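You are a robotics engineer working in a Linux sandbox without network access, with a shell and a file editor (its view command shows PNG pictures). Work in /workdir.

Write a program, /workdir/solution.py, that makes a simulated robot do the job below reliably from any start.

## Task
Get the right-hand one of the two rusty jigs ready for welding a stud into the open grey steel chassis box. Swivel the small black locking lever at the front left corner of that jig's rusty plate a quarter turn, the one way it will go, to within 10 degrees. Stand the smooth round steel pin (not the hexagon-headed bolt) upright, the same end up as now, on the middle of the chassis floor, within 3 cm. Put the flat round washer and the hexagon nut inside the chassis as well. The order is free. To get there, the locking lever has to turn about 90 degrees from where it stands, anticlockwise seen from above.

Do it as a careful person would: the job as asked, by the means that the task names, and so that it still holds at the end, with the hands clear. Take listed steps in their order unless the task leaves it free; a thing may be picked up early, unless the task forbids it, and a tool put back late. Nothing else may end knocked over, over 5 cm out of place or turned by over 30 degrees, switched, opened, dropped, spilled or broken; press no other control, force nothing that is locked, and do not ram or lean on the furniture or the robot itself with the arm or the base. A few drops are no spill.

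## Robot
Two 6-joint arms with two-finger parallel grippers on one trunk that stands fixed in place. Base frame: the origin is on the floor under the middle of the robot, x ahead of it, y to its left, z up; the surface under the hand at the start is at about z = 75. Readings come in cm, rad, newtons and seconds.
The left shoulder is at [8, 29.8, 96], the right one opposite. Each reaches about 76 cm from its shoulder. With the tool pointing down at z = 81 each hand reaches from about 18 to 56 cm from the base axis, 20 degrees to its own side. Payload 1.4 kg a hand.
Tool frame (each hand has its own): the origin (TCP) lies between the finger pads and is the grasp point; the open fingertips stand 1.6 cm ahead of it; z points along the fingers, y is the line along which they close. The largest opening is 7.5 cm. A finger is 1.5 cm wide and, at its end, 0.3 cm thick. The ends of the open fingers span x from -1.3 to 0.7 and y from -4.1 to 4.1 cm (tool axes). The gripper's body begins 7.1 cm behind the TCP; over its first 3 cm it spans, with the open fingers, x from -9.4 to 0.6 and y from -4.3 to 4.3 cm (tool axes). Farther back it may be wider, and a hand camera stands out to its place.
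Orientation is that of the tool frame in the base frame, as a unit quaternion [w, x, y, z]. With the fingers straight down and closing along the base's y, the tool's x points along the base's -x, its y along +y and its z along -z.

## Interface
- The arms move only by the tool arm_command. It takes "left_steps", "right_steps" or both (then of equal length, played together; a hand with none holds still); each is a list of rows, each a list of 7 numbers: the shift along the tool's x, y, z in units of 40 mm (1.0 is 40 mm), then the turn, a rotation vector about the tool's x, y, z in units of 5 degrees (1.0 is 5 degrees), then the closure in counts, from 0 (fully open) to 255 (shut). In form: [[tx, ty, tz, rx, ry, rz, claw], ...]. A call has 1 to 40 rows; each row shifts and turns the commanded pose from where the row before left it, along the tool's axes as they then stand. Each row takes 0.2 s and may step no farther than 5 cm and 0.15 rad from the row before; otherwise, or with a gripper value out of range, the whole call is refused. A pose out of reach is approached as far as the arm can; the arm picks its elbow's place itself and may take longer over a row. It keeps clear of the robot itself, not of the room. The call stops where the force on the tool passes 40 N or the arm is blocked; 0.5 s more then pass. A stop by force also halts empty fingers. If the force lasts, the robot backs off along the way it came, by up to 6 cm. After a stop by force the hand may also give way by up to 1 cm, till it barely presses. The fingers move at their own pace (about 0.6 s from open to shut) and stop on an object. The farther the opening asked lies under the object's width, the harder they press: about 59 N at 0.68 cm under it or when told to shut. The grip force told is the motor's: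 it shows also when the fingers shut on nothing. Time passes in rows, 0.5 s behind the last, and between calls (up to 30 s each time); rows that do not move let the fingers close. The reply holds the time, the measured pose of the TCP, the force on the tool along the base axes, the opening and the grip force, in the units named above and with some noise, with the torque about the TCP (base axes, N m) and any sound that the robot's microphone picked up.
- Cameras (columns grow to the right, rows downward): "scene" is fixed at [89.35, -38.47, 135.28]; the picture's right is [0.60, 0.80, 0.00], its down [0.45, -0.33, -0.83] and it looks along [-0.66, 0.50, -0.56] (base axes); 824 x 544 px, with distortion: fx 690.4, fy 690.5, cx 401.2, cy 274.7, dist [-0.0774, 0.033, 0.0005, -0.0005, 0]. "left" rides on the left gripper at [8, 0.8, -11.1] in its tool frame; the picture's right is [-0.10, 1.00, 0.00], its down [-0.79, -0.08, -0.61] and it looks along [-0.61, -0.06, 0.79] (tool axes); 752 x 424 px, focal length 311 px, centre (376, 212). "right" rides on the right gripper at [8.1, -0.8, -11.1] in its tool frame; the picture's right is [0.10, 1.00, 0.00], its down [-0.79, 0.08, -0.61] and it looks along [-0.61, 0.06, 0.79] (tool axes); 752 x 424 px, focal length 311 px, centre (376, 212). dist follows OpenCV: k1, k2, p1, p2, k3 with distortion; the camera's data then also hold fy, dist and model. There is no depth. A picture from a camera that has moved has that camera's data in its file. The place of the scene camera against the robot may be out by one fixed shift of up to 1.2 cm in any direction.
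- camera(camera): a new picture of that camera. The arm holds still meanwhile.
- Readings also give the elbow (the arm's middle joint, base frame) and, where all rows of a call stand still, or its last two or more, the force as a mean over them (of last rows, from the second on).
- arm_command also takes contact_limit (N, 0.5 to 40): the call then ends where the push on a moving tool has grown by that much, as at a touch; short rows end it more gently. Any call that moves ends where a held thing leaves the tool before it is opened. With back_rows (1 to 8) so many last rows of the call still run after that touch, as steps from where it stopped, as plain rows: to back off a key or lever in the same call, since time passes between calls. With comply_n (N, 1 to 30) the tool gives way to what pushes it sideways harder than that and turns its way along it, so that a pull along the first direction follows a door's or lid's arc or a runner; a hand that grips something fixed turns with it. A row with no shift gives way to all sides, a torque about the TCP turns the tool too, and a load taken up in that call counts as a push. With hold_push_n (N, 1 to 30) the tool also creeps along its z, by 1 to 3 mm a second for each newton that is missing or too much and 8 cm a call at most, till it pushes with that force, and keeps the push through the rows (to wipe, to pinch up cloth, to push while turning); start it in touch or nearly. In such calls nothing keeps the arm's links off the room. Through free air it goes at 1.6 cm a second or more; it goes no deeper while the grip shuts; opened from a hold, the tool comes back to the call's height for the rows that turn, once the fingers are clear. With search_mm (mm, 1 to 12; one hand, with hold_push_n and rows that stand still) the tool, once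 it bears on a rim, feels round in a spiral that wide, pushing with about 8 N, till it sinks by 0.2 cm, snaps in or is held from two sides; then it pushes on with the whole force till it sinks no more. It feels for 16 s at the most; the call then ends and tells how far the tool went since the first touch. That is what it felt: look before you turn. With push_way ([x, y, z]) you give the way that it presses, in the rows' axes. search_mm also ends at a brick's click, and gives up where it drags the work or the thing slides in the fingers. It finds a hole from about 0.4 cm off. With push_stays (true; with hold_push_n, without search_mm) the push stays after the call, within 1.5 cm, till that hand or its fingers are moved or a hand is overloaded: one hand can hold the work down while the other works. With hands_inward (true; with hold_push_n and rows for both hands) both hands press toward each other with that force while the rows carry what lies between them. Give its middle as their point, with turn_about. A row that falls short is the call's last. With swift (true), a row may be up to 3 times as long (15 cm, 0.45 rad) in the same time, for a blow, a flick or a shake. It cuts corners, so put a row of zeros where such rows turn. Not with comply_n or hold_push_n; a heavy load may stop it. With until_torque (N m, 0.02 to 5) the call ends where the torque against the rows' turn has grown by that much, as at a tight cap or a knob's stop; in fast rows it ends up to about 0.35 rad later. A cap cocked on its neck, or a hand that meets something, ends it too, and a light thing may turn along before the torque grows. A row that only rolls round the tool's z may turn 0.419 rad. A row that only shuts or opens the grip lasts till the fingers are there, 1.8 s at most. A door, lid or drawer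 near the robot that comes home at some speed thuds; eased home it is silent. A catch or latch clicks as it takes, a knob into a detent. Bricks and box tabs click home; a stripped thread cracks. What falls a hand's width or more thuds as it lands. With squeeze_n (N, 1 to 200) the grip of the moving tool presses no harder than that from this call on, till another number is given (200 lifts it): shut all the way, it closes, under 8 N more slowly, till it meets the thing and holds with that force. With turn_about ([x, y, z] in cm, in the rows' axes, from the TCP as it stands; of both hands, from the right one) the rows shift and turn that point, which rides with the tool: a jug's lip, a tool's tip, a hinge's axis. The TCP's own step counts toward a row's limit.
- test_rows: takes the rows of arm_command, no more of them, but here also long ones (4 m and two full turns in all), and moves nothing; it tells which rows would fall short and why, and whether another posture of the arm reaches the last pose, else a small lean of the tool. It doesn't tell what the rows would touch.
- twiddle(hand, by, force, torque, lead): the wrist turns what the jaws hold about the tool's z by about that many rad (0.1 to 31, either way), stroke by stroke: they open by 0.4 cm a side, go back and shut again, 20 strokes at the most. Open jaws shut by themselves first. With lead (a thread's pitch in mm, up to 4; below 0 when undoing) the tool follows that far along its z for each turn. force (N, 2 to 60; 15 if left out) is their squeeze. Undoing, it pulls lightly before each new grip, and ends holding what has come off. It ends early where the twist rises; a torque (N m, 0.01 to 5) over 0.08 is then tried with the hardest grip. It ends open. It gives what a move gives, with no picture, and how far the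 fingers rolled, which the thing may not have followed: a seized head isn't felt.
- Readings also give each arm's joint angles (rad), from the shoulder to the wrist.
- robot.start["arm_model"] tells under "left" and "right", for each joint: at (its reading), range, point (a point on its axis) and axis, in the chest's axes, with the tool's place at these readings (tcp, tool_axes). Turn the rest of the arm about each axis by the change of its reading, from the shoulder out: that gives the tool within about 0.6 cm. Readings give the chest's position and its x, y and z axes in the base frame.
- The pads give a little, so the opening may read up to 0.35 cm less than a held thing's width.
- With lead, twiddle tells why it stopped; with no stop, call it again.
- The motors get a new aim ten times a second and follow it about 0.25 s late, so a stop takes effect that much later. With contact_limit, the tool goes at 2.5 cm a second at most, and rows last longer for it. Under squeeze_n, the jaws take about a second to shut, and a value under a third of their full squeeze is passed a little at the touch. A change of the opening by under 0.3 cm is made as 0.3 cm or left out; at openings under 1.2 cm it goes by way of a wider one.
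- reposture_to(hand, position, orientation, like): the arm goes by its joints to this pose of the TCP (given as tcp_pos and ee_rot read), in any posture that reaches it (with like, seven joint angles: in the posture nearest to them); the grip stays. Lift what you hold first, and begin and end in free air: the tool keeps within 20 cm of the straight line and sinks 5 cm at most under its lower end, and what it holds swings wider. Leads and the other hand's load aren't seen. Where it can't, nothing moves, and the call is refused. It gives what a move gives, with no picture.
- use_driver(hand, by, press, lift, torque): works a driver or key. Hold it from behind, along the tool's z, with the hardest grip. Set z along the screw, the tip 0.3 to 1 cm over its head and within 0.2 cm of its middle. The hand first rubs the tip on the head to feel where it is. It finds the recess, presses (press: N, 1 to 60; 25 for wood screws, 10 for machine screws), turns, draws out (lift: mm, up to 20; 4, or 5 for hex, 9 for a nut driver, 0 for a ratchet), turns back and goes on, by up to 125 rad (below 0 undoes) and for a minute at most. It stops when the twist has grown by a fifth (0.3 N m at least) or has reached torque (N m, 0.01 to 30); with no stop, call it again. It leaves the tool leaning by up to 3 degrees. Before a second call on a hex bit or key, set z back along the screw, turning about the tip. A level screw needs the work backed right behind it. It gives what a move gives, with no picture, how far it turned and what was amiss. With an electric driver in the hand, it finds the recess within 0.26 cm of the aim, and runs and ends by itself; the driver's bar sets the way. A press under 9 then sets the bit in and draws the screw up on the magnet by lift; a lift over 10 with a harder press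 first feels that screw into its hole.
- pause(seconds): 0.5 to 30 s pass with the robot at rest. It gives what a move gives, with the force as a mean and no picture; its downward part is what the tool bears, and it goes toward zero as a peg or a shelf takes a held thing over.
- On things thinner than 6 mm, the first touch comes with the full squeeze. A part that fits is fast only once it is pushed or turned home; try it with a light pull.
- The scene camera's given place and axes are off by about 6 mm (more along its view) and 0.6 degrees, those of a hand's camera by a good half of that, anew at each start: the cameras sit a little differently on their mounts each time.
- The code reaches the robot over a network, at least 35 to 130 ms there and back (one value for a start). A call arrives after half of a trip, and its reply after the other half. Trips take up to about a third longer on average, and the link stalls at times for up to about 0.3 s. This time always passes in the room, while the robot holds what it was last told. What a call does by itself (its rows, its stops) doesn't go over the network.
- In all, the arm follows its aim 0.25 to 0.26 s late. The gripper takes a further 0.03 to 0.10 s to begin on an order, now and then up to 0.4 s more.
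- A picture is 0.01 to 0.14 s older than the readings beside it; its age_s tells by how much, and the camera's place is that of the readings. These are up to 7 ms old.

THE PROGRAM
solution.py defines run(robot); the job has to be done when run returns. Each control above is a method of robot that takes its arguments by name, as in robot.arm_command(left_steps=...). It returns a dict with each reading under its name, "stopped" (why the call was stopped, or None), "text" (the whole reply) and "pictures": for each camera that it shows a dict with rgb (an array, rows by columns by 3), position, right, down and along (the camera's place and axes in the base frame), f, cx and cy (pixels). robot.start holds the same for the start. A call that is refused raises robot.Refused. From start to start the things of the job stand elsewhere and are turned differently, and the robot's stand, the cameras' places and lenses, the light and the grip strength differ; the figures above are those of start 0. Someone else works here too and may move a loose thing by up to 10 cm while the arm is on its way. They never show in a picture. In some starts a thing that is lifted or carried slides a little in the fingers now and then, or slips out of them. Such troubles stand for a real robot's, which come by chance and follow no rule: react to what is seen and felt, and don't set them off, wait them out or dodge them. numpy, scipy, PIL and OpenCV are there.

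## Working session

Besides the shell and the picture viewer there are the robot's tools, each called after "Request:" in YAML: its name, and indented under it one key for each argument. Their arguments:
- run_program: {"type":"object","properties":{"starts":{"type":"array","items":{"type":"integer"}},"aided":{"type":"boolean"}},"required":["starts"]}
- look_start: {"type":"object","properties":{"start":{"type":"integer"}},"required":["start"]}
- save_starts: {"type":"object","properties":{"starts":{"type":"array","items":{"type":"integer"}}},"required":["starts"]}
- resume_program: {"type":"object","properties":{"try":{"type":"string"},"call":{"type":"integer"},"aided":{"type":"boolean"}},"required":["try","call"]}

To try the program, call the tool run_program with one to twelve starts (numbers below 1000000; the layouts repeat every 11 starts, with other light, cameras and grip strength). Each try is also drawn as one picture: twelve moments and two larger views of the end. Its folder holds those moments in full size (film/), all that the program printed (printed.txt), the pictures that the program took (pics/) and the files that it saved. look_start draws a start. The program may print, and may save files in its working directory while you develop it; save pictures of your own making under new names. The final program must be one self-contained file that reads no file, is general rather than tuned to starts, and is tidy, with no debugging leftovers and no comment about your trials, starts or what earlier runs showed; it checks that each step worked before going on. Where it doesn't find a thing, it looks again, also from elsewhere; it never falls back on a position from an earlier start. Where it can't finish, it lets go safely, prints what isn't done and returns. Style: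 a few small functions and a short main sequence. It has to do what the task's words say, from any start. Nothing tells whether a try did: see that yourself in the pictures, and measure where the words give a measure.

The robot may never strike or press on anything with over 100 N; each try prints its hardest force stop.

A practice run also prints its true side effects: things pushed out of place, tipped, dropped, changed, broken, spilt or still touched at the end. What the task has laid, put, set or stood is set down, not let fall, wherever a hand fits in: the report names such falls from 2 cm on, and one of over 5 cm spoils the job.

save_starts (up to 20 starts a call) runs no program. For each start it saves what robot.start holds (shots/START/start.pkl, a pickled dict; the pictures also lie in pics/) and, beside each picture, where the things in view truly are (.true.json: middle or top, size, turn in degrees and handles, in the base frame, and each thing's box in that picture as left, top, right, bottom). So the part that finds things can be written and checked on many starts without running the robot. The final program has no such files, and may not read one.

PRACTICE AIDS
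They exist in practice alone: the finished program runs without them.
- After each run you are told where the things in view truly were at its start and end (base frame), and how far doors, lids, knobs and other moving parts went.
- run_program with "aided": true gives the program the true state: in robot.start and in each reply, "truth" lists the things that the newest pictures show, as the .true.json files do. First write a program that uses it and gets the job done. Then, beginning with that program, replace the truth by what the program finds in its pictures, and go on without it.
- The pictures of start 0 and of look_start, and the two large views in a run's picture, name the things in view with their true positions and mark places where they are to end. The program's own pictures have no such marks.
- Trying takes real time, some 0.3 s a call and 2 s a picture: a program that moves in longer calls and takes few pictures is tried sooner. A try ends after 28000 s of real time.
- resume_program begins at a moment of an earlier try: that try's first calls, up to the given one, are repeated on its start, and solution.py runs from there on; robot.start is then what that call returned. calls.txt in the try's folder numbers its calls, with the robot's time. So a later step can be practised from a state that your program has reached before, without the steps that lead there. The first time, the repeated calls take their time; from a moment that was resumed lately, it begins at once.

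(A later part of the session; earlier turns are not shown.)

Request:
run_program:
  starts: [121,122,123,124,125,127,128,129,130,131]
  aided: true

```text
start 121: the program ran to its end; ended at 531 s after 245 calls; force stops 0; side effects: none; picture: runs/031_start121/film.png
truly, at the start (base frame, cm): locking lever middle [34.8, 13.1, 82.6], turned to 0.0 degrees (shut 0.0, open 90.0); stop pin middle [29.0, 9.2, 77.9], turned 123.0 degrees; steel chassis middle [49.5, -1.5, 84.6], turned -90.0 degrees; washer middle [28.9, 35.1, 75.1], turned -120.0 degrees; nut middle [26.5, 21.3, 75.4], turned 113.0 degrees; right swing clamp arm middle [47.6, -22.4, 90.5], turned to 0.0 degrees (shut 0.0, open 90.0); right swing clamp rod middle [51.6, -22.4, 87.3], slid to 0.0 (shut 0.0, open 1.2); air tube offcut middle [44.2, -38.8, 75.3], turned -90.0 degrees; start box lead middle [26.5, -31.0, 74.4]; steel strip middle [55.4, -36.7, 75.1], turned -72.0 degrees; red start button middle [51.1, -49.2, 82.8], slid to -0.0 (shut 0.0, open 0.4); left swing clamp arm middle [48.5, 20.0, 91.7], turned to 0.0 degrees (shut 0.0, open 90.0); left swing clamp rod middle [46.2, 20.0, 87.5], slid to 0.0 (shut 0.0, open 3.0); start button box middle [50.4, -48.5, 78.9], turned -48.0 degrees; bolt middle [28.0, -6.2, 75.9], turned -90.0 degrees; foot switch middle [33.6, 54.6, 79.3], turned -90.0 degrees
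truly, at the end (base frame, cm): locking lever middle [34.0, 12.3, 82.6], turned to 88.5 degrees (shut 0.0, open 90.0); stop pin middle [50.2, -2.2, 83.1], turned 142.0 degrees; steel chassis middle [49.5, -1.5, 84.6], turned -90.0 degrees; washer middle [47.1, 9.1, 80.3], turned -39.0 degrees; nut middle [47.0, 5.3, 80.6], turned 60.0 degrees; start box lead middle [26.5, -31.0, 74.4]; right swing clamp arm middle [47.6, -22.4, 90.5], turned to 0.0 degrees (shut 0.0, open 90.0); left swing clamp rod middle [46.2, 20.0, 87.5], slid to 0.0 (shut 0.0, open 3.0); left swing clamp arm middle [48.5, 20.0, 91.7], turned to 0.0 degrees (shut 0.0, open 90.0); bolt middle [28.0, -6.2, 75.9], turned -90.0 degrees; right swing clamp rod middle [51.6, -22.4, 87.3], slid to 0.0 (shut 0.0, open 1.2); foot switch middle [33.6, 54.6, 79.3], turned -90.0 degrees; pedal lead middle [25.6, 38.9, 66.1]; air tube offcut middle [44.2, -38.8, 75.3], turned -90.0 degrees; rear jig near clamp rod middle [52.9, 52.1, 88.3], slid to 0.0 (shut 0.0, open 2.5); rear jig near clamp arm middle [52.9, 54.4, 92.7], turned to 0.0 degrees (shut 0.0, open 90.0)
truly, parts that move: locking lever turns from 0 (shut) to 90 (open) degrees: 0 at the start, 0 to 88.5 on the way, 88.5 at the end; right swing clamp arm turns from 0 (shut) to 90 (open) degrees: 0 at the start, 0 to 0 on the way, 0 at the end; right swing clamp rod slides from 0 (shut) to 12 (open) mm: 0 at the start, 0 to 0 on the way, 0 at the end; red start button slides from 0 (shut) to 4 (open) mm: -0 at the start, -0 to -0 on the way, -0 at the end; left swing clamp arm turns from 0 (shut) to 90 (open) degrees: 0 at the start, 0 to 0 on the way, 0 at the end; left swing clamp rod slides from 0 (shut) to 30 (open) mm: 0 at the start, 0 to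 0 on the way, 0 at the end; rear jig near clamp rod slides from 0 (shut) to 25 (open) mm: 0 at the start, 0 to 0 on the way, 0 at the end; rear jig near clamp arm turns from 0 (shut) to 90 (open) degrees: 0 at the start, 0 to 0 on the way, 0 at the end
The jig is ready.

start 122: the program ran to its end; ended at 536 s after 254 calls; force stops 0; side effects: none; picture: runs/031_start122/film.png
truly, at the start (base frame, cm): locking lever middle [34.8, 8.1, 82.6], turned to 0.0 degrees (shut 0.0, open 90.0); stop pin middle [31.2, -4.1, 77.9], turned 66.0 degrees; steel chassis middle [49.5, -6.5, 84.6], turned -90.0 degrees; washer middle [33.5, 27.6, 75.1], turned 77.0 degrees; nut middle [26.0, -12.8, 75.4], turned -55.0 degrees; left swing clamp rod middle [46.2, 15.0, 87.5], slid to 0.0 (shut 0.0, open 3.0); left swing clamp arm middle [48.5, 15.0, 91.7], turned to 0.0 degrees (shut 0.0, open 90.0); rear jig near clamp rod middle [52.9, 47.1, 88.3], slid to 0.0 (shut 0.0, open 2.5); foot switch middle [33.6, 49.6, 79.3], turned -90.0 degrees; rear jig near clamp arm middle [52.9, 49.4, 92.7], turned to 0.0 degrees (shut 0.0, open 90.0); pedal lead middle [25.6, 33.9, 66.1]; bolt middle [28.0, -19.3, 75.9], turned -90.0 degrees; right swing clamp arm middle [47.6, -27.4, 90.5], turned to 0.0 degrees (shut 0.0, open 90.0); right swing clamp rod middle [51.6, -27.4, 87.3], slid to 0.0 (shut 0.0, open 1.2); earth lead middle [25.9, -0.9, 67.6]; start box lead middle [26.5, -36.0, 74.4]
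truly, at the end (base frame, cm): locking lever middle [34.0, 7.3, 82.6], turned to 90.0 degrees (shut 0.0, open 90.0); stop pin middle [49.5, -6.3, 83.1], turned 9.0 degrees; steel chassis middle [49.5, -6.5, 84.6], turned -90.0 degrees; washer middle [47.0, 0.7, 80.3], turned -19.0 degrees; nut middle [47.0, -13.3, 80.6], turned -120.0 degrees; start box lead middle [26.5, -36.0, 74.4]; bolt middle [28.0, -19.3, 75.9], turned -90.0 degrees; right swing clamp arm middle [47.6, -27.4, 90.5], turned to 0.0 degrees (shut 0.0, open 90.0); left swing clamp rod middle [46.2, 15.0, 87.5], slid to 0.0 (shut 0.0, open 3.0); left swing clamp arm middle [48.5, 15.0, 91.7], turned to 0.0 degrees (shut 0.0, open 90.0); foot switch middle [33.6, 49.6, 79.3], turned -90.0 degrees; right swing clamp rod middle [51.6, -27.4, 87.3], slid to 0.0 (shut 0.0, open 1.2); pedal lead middle [25.6, 33.9, 66.1]; air tube offcut middle [44.1, -43.8, 75.3], turned -90.0 degrees; earth lead middle [25.9, -0.9, 67.6]; steel strip middle [55.4, -41.7, 75.1], turned -72.0 degrees
truly, parts that move: locking lever turns from 0 (shut) to 90 (open) degrees: 0 at the start, 0 to 90 on the way, 90 at the end; left swing clamp rod slides from 0 (shut) to 30 (open) mm: 0 at the start, 0 to 0 on the way, 0 at the end; left swing clamp arm turns from 0 (shut) to 90 (open) degrees: 0 at the start, 0 to 0 on the way, 0 at the end; rear jig near clamp rod slides from 0 (shut) to 25 (open) mm: 0 at the start, 0 to 0 on the way, 0 at the end; rear jig near clamp arm turns from 0 (shut) to 90 (open) degrees: 0 at the start, 0 to 0 on the way, 0 at the end; right swing clamp arm turns from 0 (shut) to 90 (open) degrees: 0 at the start, 0 to 0 on the way, 0 at the end; right swing clamp rod slides from 0 (shut) to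 12 (open) mm: 0 at the start, 0 to 0 on the way, 0 at the end; red start button slides from 0 (shut) to 4 (open) mm: -0 at the start, -0 to -0 on the way, -0 at the end
The jig is ready.

start 123: the program ran to its end; ended at 527 s after 256 calls; force stops 0; side effects: none; picture: runs/031_start123/film.png
truly, at the start (base frame, cm): locking lever middle [34.8, 13.1, 82.6], turned to 0.0 degrees (shut 0.0, open 90.0); stop pin middle [28.5, -8.9, 77.9], turned -62.0 degrees; steel chassis middle [49.5, -1.5, 84.6], turned -90.0 degrees; washer middle [39.1, 31.0, 75.1], turned 103.0 degrees; nut middle [27.4, -2.9, 75.4], turned 147.0 degrees; right swing clamp arm middle [47.6, -22.4, 90.5], turned to 0.0 degrees (shut 0.0, open 90.0); right swing clamp rod middle [51.6, -22.4, 87.3], slid to 0.0 (shut 0.0, open 1.2); air tube offcut middle [44.2, -38.8, 75.3], turned -90.0 degrees; start box lead middle [26.5, -31.0, 74.4]; steel strip middle [55.4, -36.7, 75.1], turned -72.0 degrees; red start button middle [51.1, -49.2, 82.8], slid to -0.0 (shut 0.0, open 0.4); bolt middle [28.0, -15.7, 75.9], turned -90.0 degrees; start button box middle [50.4, -48.5, 78.9], turned -48.0 degrees; foot switch middle [33.6, 54.6, 79.3], turned -90.0 degrees; rear jig near clamp arm middle [52.9, 54.4, 92.7], turned to 0.0 degrees (shut 0.0, open 90.0); rear jig near clamp rod middle [52.9, 52.1, 88.3], slid to 0.0 (shut 0.0, open 2.5)
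truly, at the end (base frame, cm): locking lever middle [34.0, 12.3, 82.6], turned to 90.0 degrees (shut 0.0, open 90.0); stop pin middle [49.8, -1.3, 83.1], turned -86.0 degrees; steel chassis middle [49.5, -1.5, 84.6], turned -90.0 degrees; washer middle [46.9, 5.7, 80.3], turned 13.0 degrees; nut middle [47.2, -8.7, 80.6], turned 60.0 degrees; start box lead middle [26.5, -31.0, 74.4]; bolt middle [28.0, -15.7, 75.9], turned -90.0 degrees; right swing clamp arm middle [47.6, -22.4, 90.5], turned to 0.0 degrees (shut 0.0, open 90.0); left swing clamp rod middle [46.2, 20.0, 87.5], slid to 0.0 (shut 0.0, open 3.0); left swing clamp arm middle [48.5, 20.0, 91.7], turned to 0.0 degrees (shut 0.0, open 90.0); right swing clamp rod middle [51.6, -22.4, 87.3], slid to 0.0 (shut 0.0, open 1.2); foot switch middle [33.6, 54.6, 79.3], turned -90.0 degrees; pedal lead middle [25.6, 38.9, 66.1]; air tube offcut middle [44.2, -38.8, 75.3], turned -90.0 degrees; red start button middle [51.1, -49.2, 82.8], slid to -0.0 (shut 0.0, open 0.4); earth lead middle [25.9, 4.1, 67.6]
truly, parts that move: locking lever turns from 0 (shut) to 90 (open) degrees: 0 at the start, 0 to 90 on the way, 90 at the end; right swing clamp arm turns from 0 (shut) to 90 (open) degrees: 0 at the start, 0 to 0 on the way, 0 at the end; right swing clamp rod slides from 0 (shut) to 12 (open) mm: 0 at the start, 0 to 0 on the way, 0 at the end; red start button slides from 0 (shut) to 4 (open) mm: -0 at the start, -0 to -0 on the way, -0 at the end; rear jig near clamp arm turns from 0 (shut) to 90 (open) degrees: 0 at the start, 0 to 0 on the way, 0 at the end; rear jig near clamp rod slides from 0 (shut) to 25 (open) mm: 0 at the start, 0 to 0 on the way, 0 at the end; left swing clamp rod slides from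 0 (shut) to 30 (open) mm: 0 at the start, 0 to 0 on the way, 0 at the end; left swing clamp arm turns from 0 (shut) to 90 (open) degrees: 0 at the start, 0 to 0 on the way, 0 at the end
The jig is ready.

start 124: the program ran to its end; ended at 503 s after 228 calls; force stops 0; side effects: none; picture: runs/031_start124/film.png
truly, at the start (base frame, cm): locking lever middle [34.8, 8.1, 82.6], turned to 0.0 degrees (shut 0.0, open 90.0); stop pin middle [32.1, -5.0, 77.9], turned 115.0 degrees; steel chassis middle [49.5, -6.5, 84.6], turned -90.0 degrees; washer middle [27.1, 23.1, 75.1], turned -127.0 degrees; nut middle [27.5, 10.7, 75.4], turned 34.0 degrees; start box lead middle [26.5, -36.0, 74.4]; right swing clamp arm middle [47.6, -27.4, 90.5], turned to 0.0 degrees (shut 0.0, open 90.0); right swing clamp rod middle [51.6, -27.4, 87.3], slid to 0.0 (shut 0.0, open 1.2); bolt middle [28.0, -11.8, 75.9], turned -90.0 degrees; air tube offcut middle [44.2, -43.8, 75.3], turned -90.0 degrees; left swing clamp arm middle [48.5, 15.0, 91.7], turned to 0.0 degrees (shut 0.0, open 90.0); left swing clamp rod middle [46.2, 15.0, 87.5], slid to 0.0 (shut 0.0, open 3.0); steel strip middle [55.4, -41.7, 75.1], turned -72.0 degrees; red start button middle [51.1, -54.2, 82.8], slid to -0.0 (shut 0.0, open 0.4); start button box middle [50.4, -53.5, 78.9], turned -48.0 degrees; earth lead middle [25.9, -0.9, 67.6]
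truly, at the end (base frame, cm): locking lever middle [34.8, 8.1, 82.6], turned to 0.0 degrees (shut 0.0, open 90.0); stop pin middle [49.5, -6.7, 83.1], turned 150.0 degrees; steel chassis middle [49.5, -6.5, 84.6], turned -90.0 degrees; washer middle [27.1, 23.1, 75.1], turned -127.0 degrees; nut middle [47.2, 0.8, 80.6], turned 120.0 degrees; left swing clamp rod middle [46.2, 15.0, 87.5], slid to 0.0 (shut 0.0, open 3.0); left swing clamp arm middle [48.5, 15.0, 91.7], turned to 0.0 degrees (shut 0.0, open 90.0); foot switch middle [33.6, 49.6, 79.3], turned -90.0 degrees; pedal lead middle [25.6, 33.9, 66.1]; earth lead middle [25.9, -0.9, 67.6]; rear jig near clamp rod middle [52.9, 47.1, 88.3], slid to 0.0 (shut 0.0, open 2.5); rear jig near clamp arm middle [52.9, 49.4, 92.7], turned to 0.0 degrees (shut 0.0, open 90.0); bolt middle [28.0, -11.8, 75.9], turned -90.0 degrees
truly, parts that move: locking lever turns from 0 (shut) to 90 (open) degrees: 0 at the start, 0 to 0 on the way, 0 at the end; right swing clamp arm turns from 0 (shut) to 90 (open) degrees: 0 at the start, 0 to 0 on the way, 0 at the end; right swing clamp rod slides from 0 (shut) to 12 (open) mm: 0 at the start, 0 to 0 on the way, 0 at the end; left swing clamp arm turns from 0 (shut) to 90 (open) degrees: 0 at the start, 0 to 0 on the way, 0 at the end; left swing clamp rod slides from 0 (shut) to 30 (open) mm: 0 at the start, 0 to 0 on the way, 0 at the end; red start button slides from 0 (shut) to 4 (open) mm: -0 at the start, -0 to -0 on the way, -0 at the end; rear jig near clamp arm turns from 0 (shut) to 90 (open) degrees: 0 at the start, 0 to 0 on the way, 0 at the end; rear jig near clamp rod slides from 0 (shut) to 25 (open) mm: 0 at the start, 0 to 0 on the way, 0 at the end
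the right arm was stopped: out of reach
the right arm was stopped: out of reach
the right arm was stopped: out of reach
the left arm was stopped: out of reach
the left arm was stopped: out of reach
the left arm was stopped: out of reach
the left arm was stopped: out of reach
the left arm was stopped: out of reach
the left arm was stopped: out of reach
the left arm was stopped: out of reach
the left arm was stopped: out of reach
the left arm was stopped: out of reach
the left arm was stopped: out of reach
the left arm was stopped: out of reach
the left arm was stopped: out of reach
Not done: washer, lever

start 125: the program ran to its end; ended at 543 s after 251 calls; force stops 0; side effects: none; picture: runs/031_start125/film.png
truly, at the start (base frame, cm): locking lever middle [34.8, 8.1, 82.6], turned to 0.0 degrees (shut 0.0, open 90.0); stop pin middle [31.5, -17.1, 77.9], turned -53.0 degrees; steel chassis middle [49.5, -6.5, 84.6], turned -90.0 degrees; washer middle [29.3, 18.9, 75.1], turned -90.0 degrees; nut middle [25.2, 14.7, 75.4], turned 57.0 degrees; start box lead middle [26.5, -36.0, 74.4]; left swing clamp rod middle [46.2, 15.0, 87.5], slid to 0.0 (shut 0.0, open 3.0); right swing clamp arm middle [47.6, -27.4, 90.5], turned to 0.0 degrees (shut 0.0, open 90.0); left swing clamp arm middle [48.5, 15.0, 91.7], turned to 0.0 degrees (shut 0.0, open 90.0); bolt middle [28.0, -14.5, 75.9], turned -90.0 degrees; rear jig near clamp rod middle [52.9, 47.1, 88.3], slid to 0.0 (shut 0.0, open 2.5); foot switch middle [33.6, 49.6, 79.3], turned -90.0 degrees; air tube offcut middle [44.2, -43.8, 75.3], turned -90.0 degrees; rear jig near clamp arm middle [52.9, 49.4, 92.7], turned to 0.0 degrees (shut 0.0, open 90.0); pedal lead middle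 [25.6, 33.9, 66.1]; steel strip middle [55.4, -41.7, 75.1], turned -72.0 degrees
truly, at the end (base frame, cm): locking lever middle [34.0, 7.3, 82.6], turned to 90.0 degrees (shut 0.0, open 90.0); stop pin middle [49.5, -6.7, 83.1], turned -31.0 degrees; steel chassis middle [49.5, -6.5, 84.6], turned -90.0 degrees; washer middle [47.0, 4.4, 80.3], turned -77.0 degrees; nut middle [46.8, 0.7, 80.6], turned 122.0 degrees; start box lead middle [26.5, -36.0, 74.4]; right swing clamp arm middle [47.6, -27.4, 90.5], turned to 0.0 degrees (shut 0.0, open 90.0); bolt middle [28.0, -14.5, 75.9], turned -90.0 degrees; foot switch middle [33.6, 49.6, 79.3], turned -90.0 degrees; left swing clamp rod middle [46.2, 15.0, 87.5], slid to 0.0 (shut 0.0, open 3.0); left swing clamp arm middle [48.5, 15.0, 91.7], turned to 0.0 degrees (shut 0.0, open 90.0); pedal lead middle [25.6, 33.9, 66.1]; air tube offcut middle [44.2, -43.8, 75.3], turned -90.0 degrees; rear jig near clamp arm middle [52.9, 49.4, 92.7], turned to 0.0 degrees (shut 0.0, open 90.0); rear jig near clamp rod middle [52.9, 47.1, 88.3], slid to 0.0 (shut 0.0, open 2.5); earth lead middle [25.9, -0.9, 67.6]
truly, parts that move: locking lever turns from 0 (shut) to 90 (open) degrees: 0 at the start, 0 to 90 on the way, 90 at the end; left swing clamp rod slides from 0 (shut) to 30 (open) mm: 0 at the start, 0 to 0 on the way, 0 at the end; right swing clamp arm turns from 0 (shut) to 90 (open) degrees: 0 at the start, 0 to 0 on the way, 0 at the end; left swing clamp arm turns from 0 (shut) to 90 (open) degrees: 0 at the start, 0 to 0 on the way, 0 at the end; rear jig near clamp rod slides from 0 (shut) to 25 (open) mm: 0 at the start, 0 to 0 on the way, 0 at the end; rear jig near clamp arm turns from 0 (shut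) to 90 (open) degrees: 0 at the start, 0 to 0 on the way, 0 at the end; red start button slides from 0 (shut) to 4 (open) mm: -0 at the start, -0 to -0 on the way, -0 at the end; right swing clamp rod slides from 0 (shut) to 12 (open) mm: 0 at the start, 0 to 0 on the way, 0 at the end
The jig is ready.

start 127: the program ran to its end; ended at 776 s after 337 calls; force stops 0; side effects: none; picture: runs/031_start127/film.png
truly, at the start (base frame, cm): locking lever middle [34.8, 13.1, 82.6], turned to 0.0 degrees (shut 0.0, open 90.0); stop pin middle [28.0, 14.7, 77.9], turned 160.0 degrees; steel chassis middle [49.5, -1.5, 84.6], turned -90.0 degrees; washer middle [25.7, 28.7, 75.1], turned 54.0 degrees; nut middle [27.1, 19.8, 75.4], turned 113.0 degrees; right swing clamp arm middle [47.6, -22.4, 90.5], turned to 0.0 degrees (shut 0.0, open 90.0); right swing clamp rod middle [51.6, -22.4, 87.3], slid to 0.0 (shut 0.0, open 1.2); air tube offcut middle [44.2, -38.8, 75.3], turned -90.0 degrees; start box lead middle [26.5, -31.0, 74.4]; steel strip middle [55.4, -36.7, 75.1], turned -72.0 degrees; red start button middle [51.1, -49.2, 82.8], slid to -0.0 (shut 0.0, open 0.4); left swing clamp arm middle [48.5, 20.0, 91.7], turned to 0.0 degrees (shut 0.0, open 90.0); left swing clamp rod middle [46.2, 20.0, 87.5], slid to 0.0 (shut 0.0, open 3.0); start button box middle [50.4, -48.5, 78.9], turned -48.0 degrees; bolt middle [28.0, 1.0, 75.9], turned -90.0 degrees; foot switch middle [33.6, 54.6, 79.3], turned -90.0 degrees
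truly, at the end (base frame, cm): locking lever middle [34.0, 12.3, 82.6], turned to 90.0 degrees (shut 0.0, open 90.0); stop pin middle [49.4, -1.6, 83.1], turned -153.0 degrees; steel chassis middle [49.5, -1.5, 84.6], turned -90.0 degrees; washer middle [47.2, 9.1, 80.3], turned 4.0 degrees; nut middle [47.5, 5.3, 80.6], turned -101.0 degrees; start box lead middle [26.5, -31.0, 74.4]; right swing clamp arm middle [47.6, -22.4, 90.5], turned to 0.0 degrees (shut 0.0, open 90.0); left swing clamp rod middle [46.2, 20.0, 87.5], slid to 0.0 (shut 0.0, open 3.0); left swing clamp arm middle [48.5, 20.0, 91.7], turned to 0.0 degrees (shut 0.0, open 90.0); right swing clamp rod middle [51.6, -22.4, 87.3], slid to 0.0 (shut 0.0, open 1.2); foot switch middle [33.6, 54.6, 79.3], turned -90.0 degrees; used test coupon middle [31.2, -58.0, 116.1], turned -90.0 degrees; pedal lead middle [25.6, 38.9, 66.1]; air tube offcut middle [44.2, -38.8, 75.3], turned -90.0 degrees; bolt middle [28.0, 1.0, 75.9], turned -90.0 degrees; red start button middle [51.1, -49.2, 82.8], slid to -0.0 (shut 0.0, open 0.4)
truly, parts that move: locking lever turns from 0 (shut) to 90 (open) degrees: 0 at the start, 0 to 90 on the way, 90 at the end; right swing clamp arm turns from 0 (shut) to 90 (open) degrees: 0 at the start, 0 to 0 on the way, 0 at the end; right swing clamp rod slides from 0 (shut) to 12 (open) mm: 0 at the start, 0 to 0 on the way, 0 at the end; red start button slides from 0 (shut) to 4 (open) mm: -0 at the start, -0 to -0 on the way, -0 at the end; left swing clamp arm turns from 0 (shut) to 90 (open) degrees: 0 at the start, 0 to 0 on the way, 0 at the end; left swing clamp rod slides from 0 (shut) to 30 (open) mm: 0 at the start, 0 to 0 on the way, 0 at the end; rear jig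 near clamp rod slides from 0 (shut) to 25 (open) mm: 0 at the start, 0 to 0 on the way, 0 at the end; rear jig near clamp arm turns from 0 (shut) to 90 (open) degrees: 0 at the start, 0 to 0 on the way, 0 at the end
the nut is no longer where it was
the nut is no longer where it was
the right arm was stopped: out of reach
The jig is ready.

start 128: the program ran to its end; ended at 545 s after 256 calls; force stops 0; side effects: none; picture: runs/031_start128/film.png
truly, at the start (base frame, cm): locking lever middle [34.8, 8.1, 82.6], turned to 0.0 degrees (shut 0.0, open 90.0); stop pin middle [32.6, -11.9, 77.9], turned 155.0 degrees; steel chassis middle [53.1, -4.8, 84.6], turned -72.0 degrees; washer middle [26.5, 25.2, 75.1], turned 120.0 degrees; nut middle [29.5, 5.0, 75.4], turned -33.0 degrees; start box lead middle [26.5, -36.0, 74.4]; right swing clamp arm middle [47.6, -27.4, 90.5], turned to 0.0 degrees (shut 0.0, open 90.0); right swing clamp rod middle [51.6, -27.4, 87.3], slid to 0.0 (shut 0.0, open 1.2); bolt middle [28.0, -13.2, 75.9], turned -90.0 degrees; air tube offcut middle [44.2, -43.8, 75.3], turned -90.0 degrees; left swing clamp arm middle [48.5, 15.0, 91.7], turned to 0.0 degrees (shut 0.0, open 90.0); left swing clamp rod middle [46.2, 15.0, 87.5], slid to 0.0 (shut 0.0, open 3.0); steel strip middle [55.4, -41.7, 75.1], turned -72.0 degrees; red start button middle [51.1, -54.2, 82.8], slid to -0.0 (shut 0.0, open 0.4); start button box middle [50.4, -53.5, 78.9], turned -48.0 degrees; earth lead middle [25.9, -0.9, 67.6]
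truly, at the end (base frame, cm): locking lever middle [34.0, 7.3, 82.6], turned to 90.0 degrees (shut 0.0, open 90.0); stop pin middle [53.1, -4.8, 83.1], turned -175.0 degrees; steel chassis middle [53.1, -4.8, 84.6], turned -72.0 degrees; washer middle [48.7, 1.2, 80.3], turned -155.0 degrees; nut middle [52.8, -12.5, 80.6], turned -160.0 degrees; start box lead middle [26.5, -36.0, 74.4]; right swing clamp arm middle [47.6, -27.4, 90.5], turned to 0.0 degrees (shut 0.0, open 90.0); bolt middle [28.0, -13.2, 75.9], turned -90.0 degrees; foot switch middle [33.6, 49.6, 79.3], turned -90.0 degrees; left swing clamp rod middle [46.2, 15.0, 87.5], slid to 0.0 (shut 0.0, open 3.0); left swing clamp arm middle [48.5, 15.0, 91.7], turned to 0.0 degrees (shut 0.0, open 90.0); right swing clamp rod middle [51.6, -27.4, 87.3], slid to 0.0 (shut 0.0, open 1.2); pedal lead middle [25.6, 33.9, 66.1]; air tube offcut middle [44.2, -43.8, 75.3], turned -90.0 degrees; red start button middle [51.1, -54.2, 82.8], slid to -0.0 (shut 0.0, open 0.4); earth lead middle [25.9, -0.9, 67.6]
truly, parts that move: locking lever turns from 0 (shut) to 90 (open) degrees: 0 at the start, 0 to 90 on the way, 90 at the end; right swing clamp arm turns from 0 (shut) to 90 (open) degrees: 0 at the start, 0 to 0 on the way, 0 at the end; right swing clamp rod slides from 0 (shut) to 12 (open) mm: 0 at the start, 0 to 0 on the way, 0 at the end; left swing clamp arm turns from 0 (shut) to 90 (open) degrees: 0 at the start, 0 to 0 on the way, 0 at the end; left swing clamp rod slides from 0 (shut) to 30 (open) mm: 0 at the start, 0 to 0 on the way, 0 at the end; red start button slides from 0 (shut) to 4 (open) mm: -0 at the start, -0 to -0 on the way, -0 at the end; rear jig near clamp rod slides from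 0 (shut) to 25 (open) mm: 0 at the start, 0 to 0 on the way, 0 at the end; rear jig near clamp arm turns from 0 (shut) to 90 (open) degrees: 0 at the start, 0 to 0 on the way, 0 at the end
The jig is ready.

start 129: the program ran to its end; ended at 652 s after 303 calls; force stops 0; side effects: none; picture: runs/031_start129/film.png
truly, at the start (base frame, cm): locking lever middle [34.8, 13.1, 82.6], turned to 0.0 degrees (shut 0.0, open 90.0); stop pin middle [29.5, 19.5, 77.9], turned 22.0 degrees; steel chassis middle [49.5, -1.5, 84.6], turned -90.0 degrees; washer middle [37.8, 33.7, 75.1], turned 135.0 degrees; nut middle [25.7, 23.9, 75.4], turned 82.0 degrees; right swing clamp arm middle [47.6, -22.4, 90.5], turned to 0.0 degrees (shut 0.0, open 90.0); right swing clamp rod middle [51.6, -22.4, 87.3], slid to 0.0 (shut 0.0, open 1.2); air tube offcut middle [44.2, -38.8, 75.3], turned -90.0 degrees; start box lead middle [26.5, -31.0, 74.4]; steel strip middle [55.4, -36.7, 75.1], turned -72.0 degrees; red start button middle [51.1, -49.2, 82.8], slid to -0.0 (shut 0.0, open 0.4); left swing clamp arm middle [48.5, 20.0, 91.7], turned to 0.0 degrees (shut 0.0, open 90.0); left swing clamp rod middle [46.2, 20.0, 87.5], slid to 0.0 (shut 0.0, open 3.0); start button box middle [50.4, -48.5, 78.9], turned -48.0 degrees; bolt middle [28.0, -2.9, 75.9], turned -90.0 degrees; foot switch middle [33.6, 54.6, 79.3], turned -90.0 degrees
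truly, at the end (base frame, cm): locking lever middle [34.0, 12.3, 82.6], turned to 90.0 degrees (shut 0.0, open 90.0); stop pin middle [49.7, -1.8, 83.1], turned 26.0 degrees; steel chassis middle [49.5, -1.5, 84.6], turned -90.0 degrees; washer middle [47.2, 9.5, 80.3], turned 78.0 degrees; nut middle [47.2, 5.8, 80.6], turned 60.0 degrees; start box lead middle [26.5, -31.0, 74.4]; right swing clamp arm middle [47.6, -22.4, 90.5], turned to 0.0 degrees (shut 0.0, open 90.0); left swing clamp rod middle [46.2, 20.0, 87.5], slid to 0.0 (shut 0.0, open 3.0); left swing clamp arm middle [48.5, 20.0, 91.7], turned to 0.0 degrees (shut 0.0, open 90.0); right swing clamp rod middle [51.6, -22.4, 87.3], slid to 0.0 (shut 0.0, open 1.2); air tube offcut middle [44.2, -38.8, 75.3], turned -90.0 degrees; foot switch middle [33.6, 54.6, 79.3], turned -90.0 degrees; pedal lead middle [25.6, 38.9, 66.1]; bolt middle [28.0, -2.9, 75.9], turned -90.0 degrees; red start button middle [51.1, -49.2, 82.8], slid to -0.0 (shut 0.0, open 0.4); earth lead middle [25.9, 4.1, 67.6]
truly, parts that move: locking lever turns from 0 (shut) to 90 (open) degrees: 0 at the start, 0 to 90 on the way, 90 at the end; right swing clamp arm turns from 0 (shut) to 90 (open) degrees: 0 at the start, 0 to 0 on the way, 0 at the end; right swing clamp rod slides from 0 (shut) to 12 (open) mm: 0 at the start, 0 to 0 on the way, 0 at the end; red start button slides from 0 (shut) to 4 (open) mm: -0 at the start, -0 to -0 on the way, -0 at the end; left swing clamp arm turns from 0 (shut) to 90 (open) degrees: 0 at the start, 0 to 0 on the way, 0 at the end; left swing clamp rod slides from 0 (shut) to 30 (open) mm: 0 at the start, 0 to 0 on the way, 0 at the end; rear jig near clamp rod slides from 0 (shut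) to 25 (open) mm: 0 at the start, 0 to 0 on the way, 0 at the end; rear jig near clamp arm turns from 0 (shut) to 90 (open) degrees: 0 at the start, 0 to 0 on the way, 0 at the end
the nut is no longer where it was
The jig is ready.

start 130: the program ran to its end; ended at 853 s after 380 calls; force stops 0; side effects: none; picture: runs/031_start130/film.png
truly, at the start (base frame, cm): locking lever middle [29.8, 3.1, 82.6], turned to 0.0 degrees (shut 0.0, open 90.0); stop pin middle [20.3, -13.8, 77.9], turned 94.0 degrees; steel chassis middle [44.5, -11.5, 84.6], turned -90.0 degrees; washer middle [32.5, 25.1, 75.1], turned 140.0 degrees; nut middle [24.8, 12.0, 75.4], turned -18.0 degrees; rear jig near clamp rod middle [47.9, 42.1, 88.3], slid to 0.0 (shut 0.0, open 2.5); rear jig near clamp arm middle [47.9, 44.4, 92.7], turned to 0.0 degrees (shut 0.0, open 90.0); left swing clamp rod middle [41.2, 10.0, 87.5], slid to 0.0 (shut 0.0, open 3.0); foot switch middle [28.6, 44.6, 79.3], turned -90.0 degrees; left swing clamp arm middle [43.5, 10.0, 91.7], turned to 0.0 degrees (shut 0.0, open 90.0); bolt middle [23.0, -19.4, 75.9], turned -90.0 degrees; pedal lead middle [20.6, 28.9, 66.1]; right swing clamp arm middle [42.6, -32.4, 90.5], turned to 0.0 degrees (shut 0.0, open 90.0); right swing clamp rod middle [46.6, -32.4, 87.3], slid to 0.0 (shut 0.0, open 1.2); earth lead middle [20.9, -5.9, 67.6]; start box lead middle [21.5, -41.0, 74.4]
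truly, at the end (base frame, cm): locking lever middle [29.0, 2.3, 82.6], turned to 87.6 degrees (shut 0.0, open 90.0); stop pin middle [44.3, -11.4, 83.1], turned 145.0 degrees; steel chassis middle [44.5, -11.5, 84.6], turned -90.0 degrees; washer middle [42.4, -0.6, 80.3], turned 104.0 degrees; nut middle [42.0, -4.2, 80.6], turned 61.0 degrees; right swing clamp arm middle [42.6, -32.4, 90.5], turned to 0.0 degrees (shut 0.0, open 90.0); bolt middle [23.0, -19.4, 75.9], turned -90.0 degrees; foot switch middle [28.6, 44.6, 79.3], turned -90.0 degrees; start box lead middle [21.5, -41.0, 74.4]; right swing clamp rod middle [46.6, -32.4, 87.3], slid to 0.0 (shut 0.0, open 1.2); left swing clamp rod middle [41.2, 10.0, 87.5], slid to 0.0 (shut 0.0, open 3.0); left swing clamp arm middle [43.5, 10.0, 91.7], turned to 0.0 degrees (shut 0.0, open 90.0); rear jig near clamp arm middle [47.9, 44.4, 92.7], turned to 0.0 degrees (shut 0.0, open 90.0); rear jig near clamp rod middle [47.9, 42.1, 88.3], slid to 0.0 (shut 0.0, open 2.5); pedal lead middle [20.6, 28.9, 66.1]; air tube offcut middle [39.1, -48.8, 75.3], turned -90.0 degrees
truly, parts that move: locking lever turns from 0 (shut) to 90 (open) degrees: 0 at the start, 0 to 87.6 on the way, 87.6 at the end; rear jig near clamp rod slides from 0 (shut) to 25 (open) mm: 0 at the start, 0 to 0 on the way, 0 at the end; rear jig near clamp arm turns from 0 (shut) to 90 (open) degrees: 0 at the start, 0 to 0 on the way, 0 at the end; left swing clamp rod slides from 0 (shut) to 30 (open) mm: 0 at the start, 0 to 0 on the way, 0 at the end; left swing clamp arm turns from 0 (shut) to 90 (open) degrees: 0 at the start, 0 to 0 on the way, 0 at the end; right swing clamp arm turns from 0 (shut) to 90 (open) degrees: 0 at the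 start, 0 to 0 on the way, 0 at the end; right swing clamp rod slides from 0 (shut) to 12 (open) mm: 0 at the start, 0 to 0 on the way, 0 at the end; red start button slides from 0 (shut) to 4 (open) mm: -0 at the start, -0 to -0 on the way, -0 at the end
the right arm was stopped: out of reach
the nut is no longer where it was
the nut is not to be seen
The jig is ready.

start 131: the program ran to its end; ended at 851 s after 383 calls; force stops 0; side effects: none; picture: runs/031_start131/film.png
truly, at the start (base frame, cm): locking lever middle [29.8, 8.1, 82.6], turned to 0.0 degrees (shut 0.0, open 90.0); stop pin middle [24.4, 3.7, 77.9], turned 47.0 degrees; steel chassis middle [44.5, -6.5, 84.6], turned -90.0 degrees; washer middle [24.5, 29.1, 75.1], turned -157.0 degrees; nut middle [22.8, 14.9, 75.4], turned -169.0 degrees; right swing clamp arm middle [42.6, -27.4, 90.5], turned to 0.0 degrees (shut 0.0, open 90.0); right swing clamp rod middle [46.6, -27.4, 87.3], slid to 0.0 (shut 0.0, open 1.2); start box lead middle [21.5, -36.0, 74.4]; left swing clamp arm middle [43.5, 15.0, 91.7], turned to 0.0 degrees (shut 0.0, open 90.0); air tube offcut middle [39.2, -43.8, 75.3], turned -90.0 degrees; left swing clamp rod middle [41.2, 15.0, 87.5], slid to 0.0 (shut 0.0, open 3.0); steel strip middle [50.4, -41.7, 75.1], turned -72.0 degrees; bolt middle [23.0, -6.6, 75.9], turned -90.0 degrees; red start button middle [46.1, -54.2, 82.8], slid to -0.0 (shut 0.0, open 0.4); start button box middle [45.4, -53.5, 78.9], turned -48.0 degrees; earth lead middle [20.9, -0.9, 67.6]
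truly, at the end (base frame, cm): locking lever middle [29.0, 7.3, 82.6], turned to 90.0 degrees (shut 0.0, open 90.0); stop pin middle [44.6, -6.4, 83.1], turned -29.0 degrees; steel chassis middle [44.5, -6.5, 84.6], turned -90.0 degrees; washer middle [42.2, 4.6, 80.3], turned 119.0 degrees; nut middle [41.5, 0.8, 80.6], turned -59.0 degrees; right swing clamp arm middle [42.6, -27.4, 90.5], turned to 0.0 degrees (shut 0.0, open 90.0); start box lead middle [21.5, -36.0, 74.4]; right swing clamp rod middle [46.6, -27.4, 87.3], slid to 0.0 (shut 0.0, open 1.2); left swing clamp rod middle [41.2, 15.0, 87.5], slid to 0.0 (shut 0.0, open 3.0); bolt middle [23.0, -6.6, 75.9], turned -90.0 degrees; left swing clamp arm middle [43.5, 15.0, 91.7], turned to 0.0 degrees (shut 0.0, open 90.0); foot switch middle [28.6, 49.6, 79.3], turned -90.0 degrees; air tube offcut middle [39.2, -43.8, 75.3], turned -90.0 degrees; pedal lead middle [20.6, 33.9, 66.1]; rear jig near clamp rod middle [47.9, 47.1, 88.3], slid to 0.0 (shut 0.0, open 2.5); rear jig near clamp arm middle [47.9, 49.4, 92.7], turned to 0.0 degrees (shut 0.0, open 90.0)
truly, parts that move: locking lever turns from 0 (shut) to 90 (open) degrees: 0 at the start, 0 to 90 on the way, 90 at the end; right swing clamp arm turns from 0 (shut) to 90 (open) degrees: 0 at the start, 0 to 0 on the way, 0 at the end; right swing clamp rod slides from 0 (shut) to 12 (open) mm: 0 at the start, 0 to 0 on the way, 0 at the end; left swing clamp arm turns from 0 (shut) to 90 (open) degrees: 0 at the start, 0 to 0 on the way, 0 at the end; left swing clamp rod slides from 0 (shut) to 30 (open) mm: 0 at the start, 0 to 0 on the way, 0 at the end; red start button slides from 0 (shut) to 4 (open) mm: -0 at the start, -0 to -0 on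 the way, -0 at the end; rear jig near clamp rod slides from 0 (shut) to 25 (open) mm: 0 at the start, 0 to 0 on the way, 0 at the end; rear jig near clamp arm turns from 0 (shut) to 90 (open) degrees: 0 at the start, 0 to 0 on the way, 0 at the end
the right arm was stopped: out of reach
the nut is no longer where it was
the right arm was stopped: out of reach
the right arm was stopped: out of reach
The jig is ready.
```

```bash
cd /workdir; for s in 124 127 130 131; do echo == $s; grep -E "PLAN|TEXT|PRINT|STOPPED" runs/031_start$s/log.txt | cut -c1-300 | head -24; done
```

```text
== 124
 25 PLAN right pin a0.0 b0.0 at [ -2.74 -12.28  -5.01   0.95] yaw-1 turn305 tilt10 lean0.0 room0.7 cost 2.2 -> right pin a0.0 b0.0 at [ 14.63 -13.83   0.25   0.  ] yaw30 turn30 tilt10 lean0.0 room2.7
 77 PLAN right nut a0.0 b0.0 at [-7.3   3.39 -4.95  0.58] yaw93 turn60 tilt0 lean0.0 room1.5 cost 1.3 -> right nut a0.0 b0.0 at [ 12.14 -20.86   0.25   0.  ] yaw0 turn0 tilt9 lean0.0 room1.5
 81 TEXT right hand out of reach, approached as far as the arm can: row 5 (row 5: the arm would meet the other arm; short by 0.6 cm and 0.017 rad)
 81 PRINT the right arm was stopped: out of reach
104 PLAN left nut a0.0 b0.0 at [-7.31  3.4  -4.93  0.61] yaw-85 turn240 tilt10 lean0.0 room1.4 cost 1.2 -> left nut a0.0 b0.0 at [12.19 -6.85  0.25  0.  ] yaw0 turn0 tilt10 lean0.0 room1.8
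167 PLAN right washer a0.0 b0.0 at [-7.68 15.81 -4.96  0.41] yaw69 turn45 tilt25 lean0.0 room2.2 cost 1.6 -> right washer a0.0 b0.0 at [ 12.16 -20.89   0.25   0.  ] yaw0 turn0 tilt20 lean0.0 room1.5
168 TEXT right hand out of reach, approached as far as the arm can: row 32 (row 32: the arm would meet the other arm; short by 1.3 cm and 0.035 rad)
168 PRINT the right arm was stopped: out of reach
191 PLAN right washer a0.0 b0.0 at [-7.7  15.79 -4.91  0.38] yaw97 turn75 tilt25 lean0.0 room2.1 cost 2.0 -> right washer a0.0 b0.0 at [ 12.17 -20.82   0.25   0.  ] yaw0 turn0 tilt20 lean0.0 room1.5
192 TEXT right hand out of reach, approached as far as the arm can: row 29 (row 29: the arm would meet the other arm; short by 1.9 cm and 0.035 rad)
192 PRINT the right arm was stopped: out of reach
195 TEXT left hand out of reach, approached as far as the arm can: row 2 (row 2: the arm would meet the other arm; short by 0.4 cm and 0.017 rad)
195 PRINT the left arm was stopped: out of reach
198 TEXT left hand out of reach, approached as far as the arm can: row 2 (row 2: the arm would meet the other arm; short by 1.2 cm and 0.07 rad)
198 PRINT the left arm was stopped: out of reach
201 TEXT left hand out of reach, approached as far as the arm can: row 1 (row 1: the arm would meet the other arm; short by 0.6 cm and 0.035 rad)
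201 PRINT the left arm was stopped: out of reach
204 TEXT left hand out of reach, approached as far as the arm can: row 1 (row 1: the arm would meet the other arm; short by 1.1 cm and 0.052 rad)
204 PRINT the left arm was stopped: out of reach
207 TEXT left hand out of reach, approached as far as the arm can: row 1 (row 1: the arm would meet the other arm; short by 1.0 cm and 0.052 rad)
207 PRINT the left arm was stopped: out of reach
210 TEXT left hand out of reach, approached as far as the arm can: row 1 (row 1: the arm would meet the other arm; short by 1.0 cm and 0.052 rad)
210 PRINT the left arm was stopped: out of reach
213 TEXT left hand out of reach, approached as far as the arm can: row 1 (row 1: the arm would meet the other arm; short by 1.0 cm and 0.052 rad)
== 127
 25 PLAN left pin a0.0 b0.0 at [-6.85  2.37 -4.89  1.7 ] yaw-83 turn180 tilt20 lean0.0 room2.3 cost 1.2 -> left pin a0.0 b0.0 at [ 14.72 -14.04   0.25   0.  ] yaw-35 turn325 tilt20 lean0.0 room3.4
 74 PLAN left nut a0.0 b0.0 at [-7.73  7.47 -4.93  0.89] yaw51 turn0 tilt5 lean0.0 room1.8 cost 1.1 -> left nut a0.0 b0.0 at [12.31 -6.89  0.25  0.  ] yaw0 turn0 tilt9 lean0.0 room1.5
 81 PRINT the nut is no longer where it was
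104 PLAN right nut a0.0 b0.0 at [-5.18  0.01 -4.92  0.96] yaw165 turn110 tilt0 lean0.0 room1.3 cost 2.1 -> right nut a0.0 b0.0 at [ 12.18 -20.97   0.25   0.  ] yaw0 turn0 tilt9 lean0.0 room1.5
123 PRINT the nut is no longer where it was
146 PLAN right nut a0.0 b0.0 at [-5.15  0.05 -4.94  0.99] yaw127 turn70 tilt-10 lean0.0 room1.1 cost 2.3 -> right nut a0.0 b0.0 at [ 12.2  -20.87   0.25   0.  ] yaw0 turn0 tilt9 lean0.0 room1.5
150 TEXT right hand out of reach, approached as far as the arm can: row 1 (row 1: the arm would meet the other arm; short by 0.7 cm and 0.017 rad)
150 PRINT the right arm was stopped: out of reach
173 PLAN left nut a0.0 b0.0 at [-5.17  0.06 -4.99  1.  ] yaw-142 turn160 tilt-5 lean0.0 room1.0 cost 2.3 -> left nut a0.0 b0.0 at [12.22 -6.95  0.25  0.  ] yaw0 turn0 tilt9 lean0.0 room1.5
226 PLAN left washer a0.0 b0.0 at [-9.09 16.42 -4.93  0.03] yaw17 turn15 tilt-10 lean0.0 room2.0 cost 0.8 -> left washer a0.0 b0.0 at [12.18 -3.03  0.25  0.  ] yaw-40 turn320 tilt9 lean0.0 room0.6
337 PRINT The jig is ready.
== 130
 25 PLAN right pin a0.0 b0.0 at [ -9.48 -16.07  -4.98   0.6 ] yaw34 turn0 tilt-10 lean0.0 room1.5 cost 0.9 -> right pin a0.0 b0.0 at [ 14.69 -13.77   0.25   0.  ] yaw85 turn85 tilt-10 lean0.0 room2.4
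 75 PLAN right nut a0.0 b0.0 at [-5.01  9.73 -4.92  0.74] yaw92 turn50 tilt0 lean0.0 room0.4 cost 3.1 -> right nut a0.0 b0.0 at [ 12.23 -20.75   0.25   0.  ] yaw0 turn0 tilt9 lean0.0 room1.5
 79 TEXT right hand out of reach, approached as far as the arm can: row 2 (row 2: the arm would meet the other arm; short by 0.5 cm and 0.0 rad)
 79 PRINT the right arm was stopped: out of reach
102 PLAN left nut a0.0 b0.0 at [-5.    9.7  -4.95  0.73] yaw-88 turn230 tilt5 lean0.0 room0.4 cost 3.0 -> left nut a0.0 b0.0 at [12.17 -6.82  0.25  0.  ] yaw0 turn0 tilt9 lean0.0 room1.5
179 PLAN right nut a0.0 b0.0 at [-7.38 -0.81 -5.04  0.71] yaw90 turn50 tilt0 lean0.0 room1.6 cost 1.3 -> right nut a0.0 b0.0 at [ 12.25 -20.89   0.25   0.  ] yaw0 turn0 tilt9 lean0.0 room1.5
184 PRINT the nut is no longer where it was
225 PRINT the nut is not to be seen
248 PLAN left washer a0.0 b0.0 at [ 2.78 22.79 -5.04  0.97] yaw-9 turn295 tilt0 lean0.0 room2.2 cost 0.6 -> left washer a0.0 b0.0 at [12.37 -2.76  0.25  0.  ] yaw-45 turn315 tilt9 lean0.0 room0.5
380 PRINT The jig is ready.
== 131
 25 PLAN right pin a0.0 b0.0 at [-5.37 -3.61 -5.07  0.89] yaw106 turn55 tilt0 lean0.0 room1.4 cost 1.4 -> right pin a0.0 b0.0 at [ 14.75 -13.67   0.25   0.  ] yaw30 turn30 tilt0 lean0.0 room1.8
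 74 PLAN right nut a0.0 b0.0 at [-6.96  7.6  -4.96  0.12] yaw72 turn65 tilt0 lean0.0 room1.4 cost 1.4 -> right nut a0.0 b0.0 at [ 12.17 -20.71   0.25   0.  ] yaw0 turn0 tilt9 lean0.0 room1.5
 78 TEXT right hand out of reach, approached as far as the arm can: row 2 (row 2: the arm would meet the other arm; short by 0.7 cm and 0.017 rad)
 78 PRINT the right arm was stopped: out of reach
101 PLAN left nut a0.0 b0.0 at [-6.98  7.58 -4.98  0.19] yaw-94 turn255 tilt0 lean0.0 room1.6 cost 1.3 -> left nut a0.0 b0.0 at [12.12 -6.7   0.25  0.  ] yaw0 turn0 tilt9 lean0.0 room1.5
188 PLAN left nut a0.0 b0.0 at [-7.42 -0.86 -5.01  0.69] yaw-81 turn240 tilt10 lean0.0 room1.4 cost 1.1 -> left nut a0.0 b0.0 at [12.28 -6.71  0.25  0.  ] yaw0 turn0 tilt10 lean0.0 room1.7
193 PRINT the nut is no longer where it was
216 PLAN right washer a0.0 b0.0 at [-5.26 21.79 -4.95  1.01] yaw78 turn20 tilt30 lean0.0 room2.1 cost 1.9 -> right washer a0.0 b0.0 at [ 12.18 -20.65   0.25   0.  ] yaw0 turn0 tilt20 lean0.0 room1.5
217 TEXT right hand out of reach, approached as far as the arm can: row 29 (row 29: the arm would meet the other arm; short by 0.7 cm and 0.017 rad)
217 PRINT the right arm was stopped: out of reach
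222 TEXT right hand out of reach, approached as far as the arm can: row 1 (row 1: the arm would meet the other arm; short by 0.7 cm and 0.0 rad)
222 PRINT the right arm was stopped: out of reach
245 PLAN left washer a0.0 b0.0 at [-5.27 21.82 -4.98  0.69] yaw85 turn45 tilt20 lean0.0 room2.0 cost 1.2 -> left washer a0.0 b0.0 at [ 12.19 -20.69   0.25   0.  ] yaw-20 turn340 tilt20 lean0.0 room0.8
383 PRINT The jig is ready.
```

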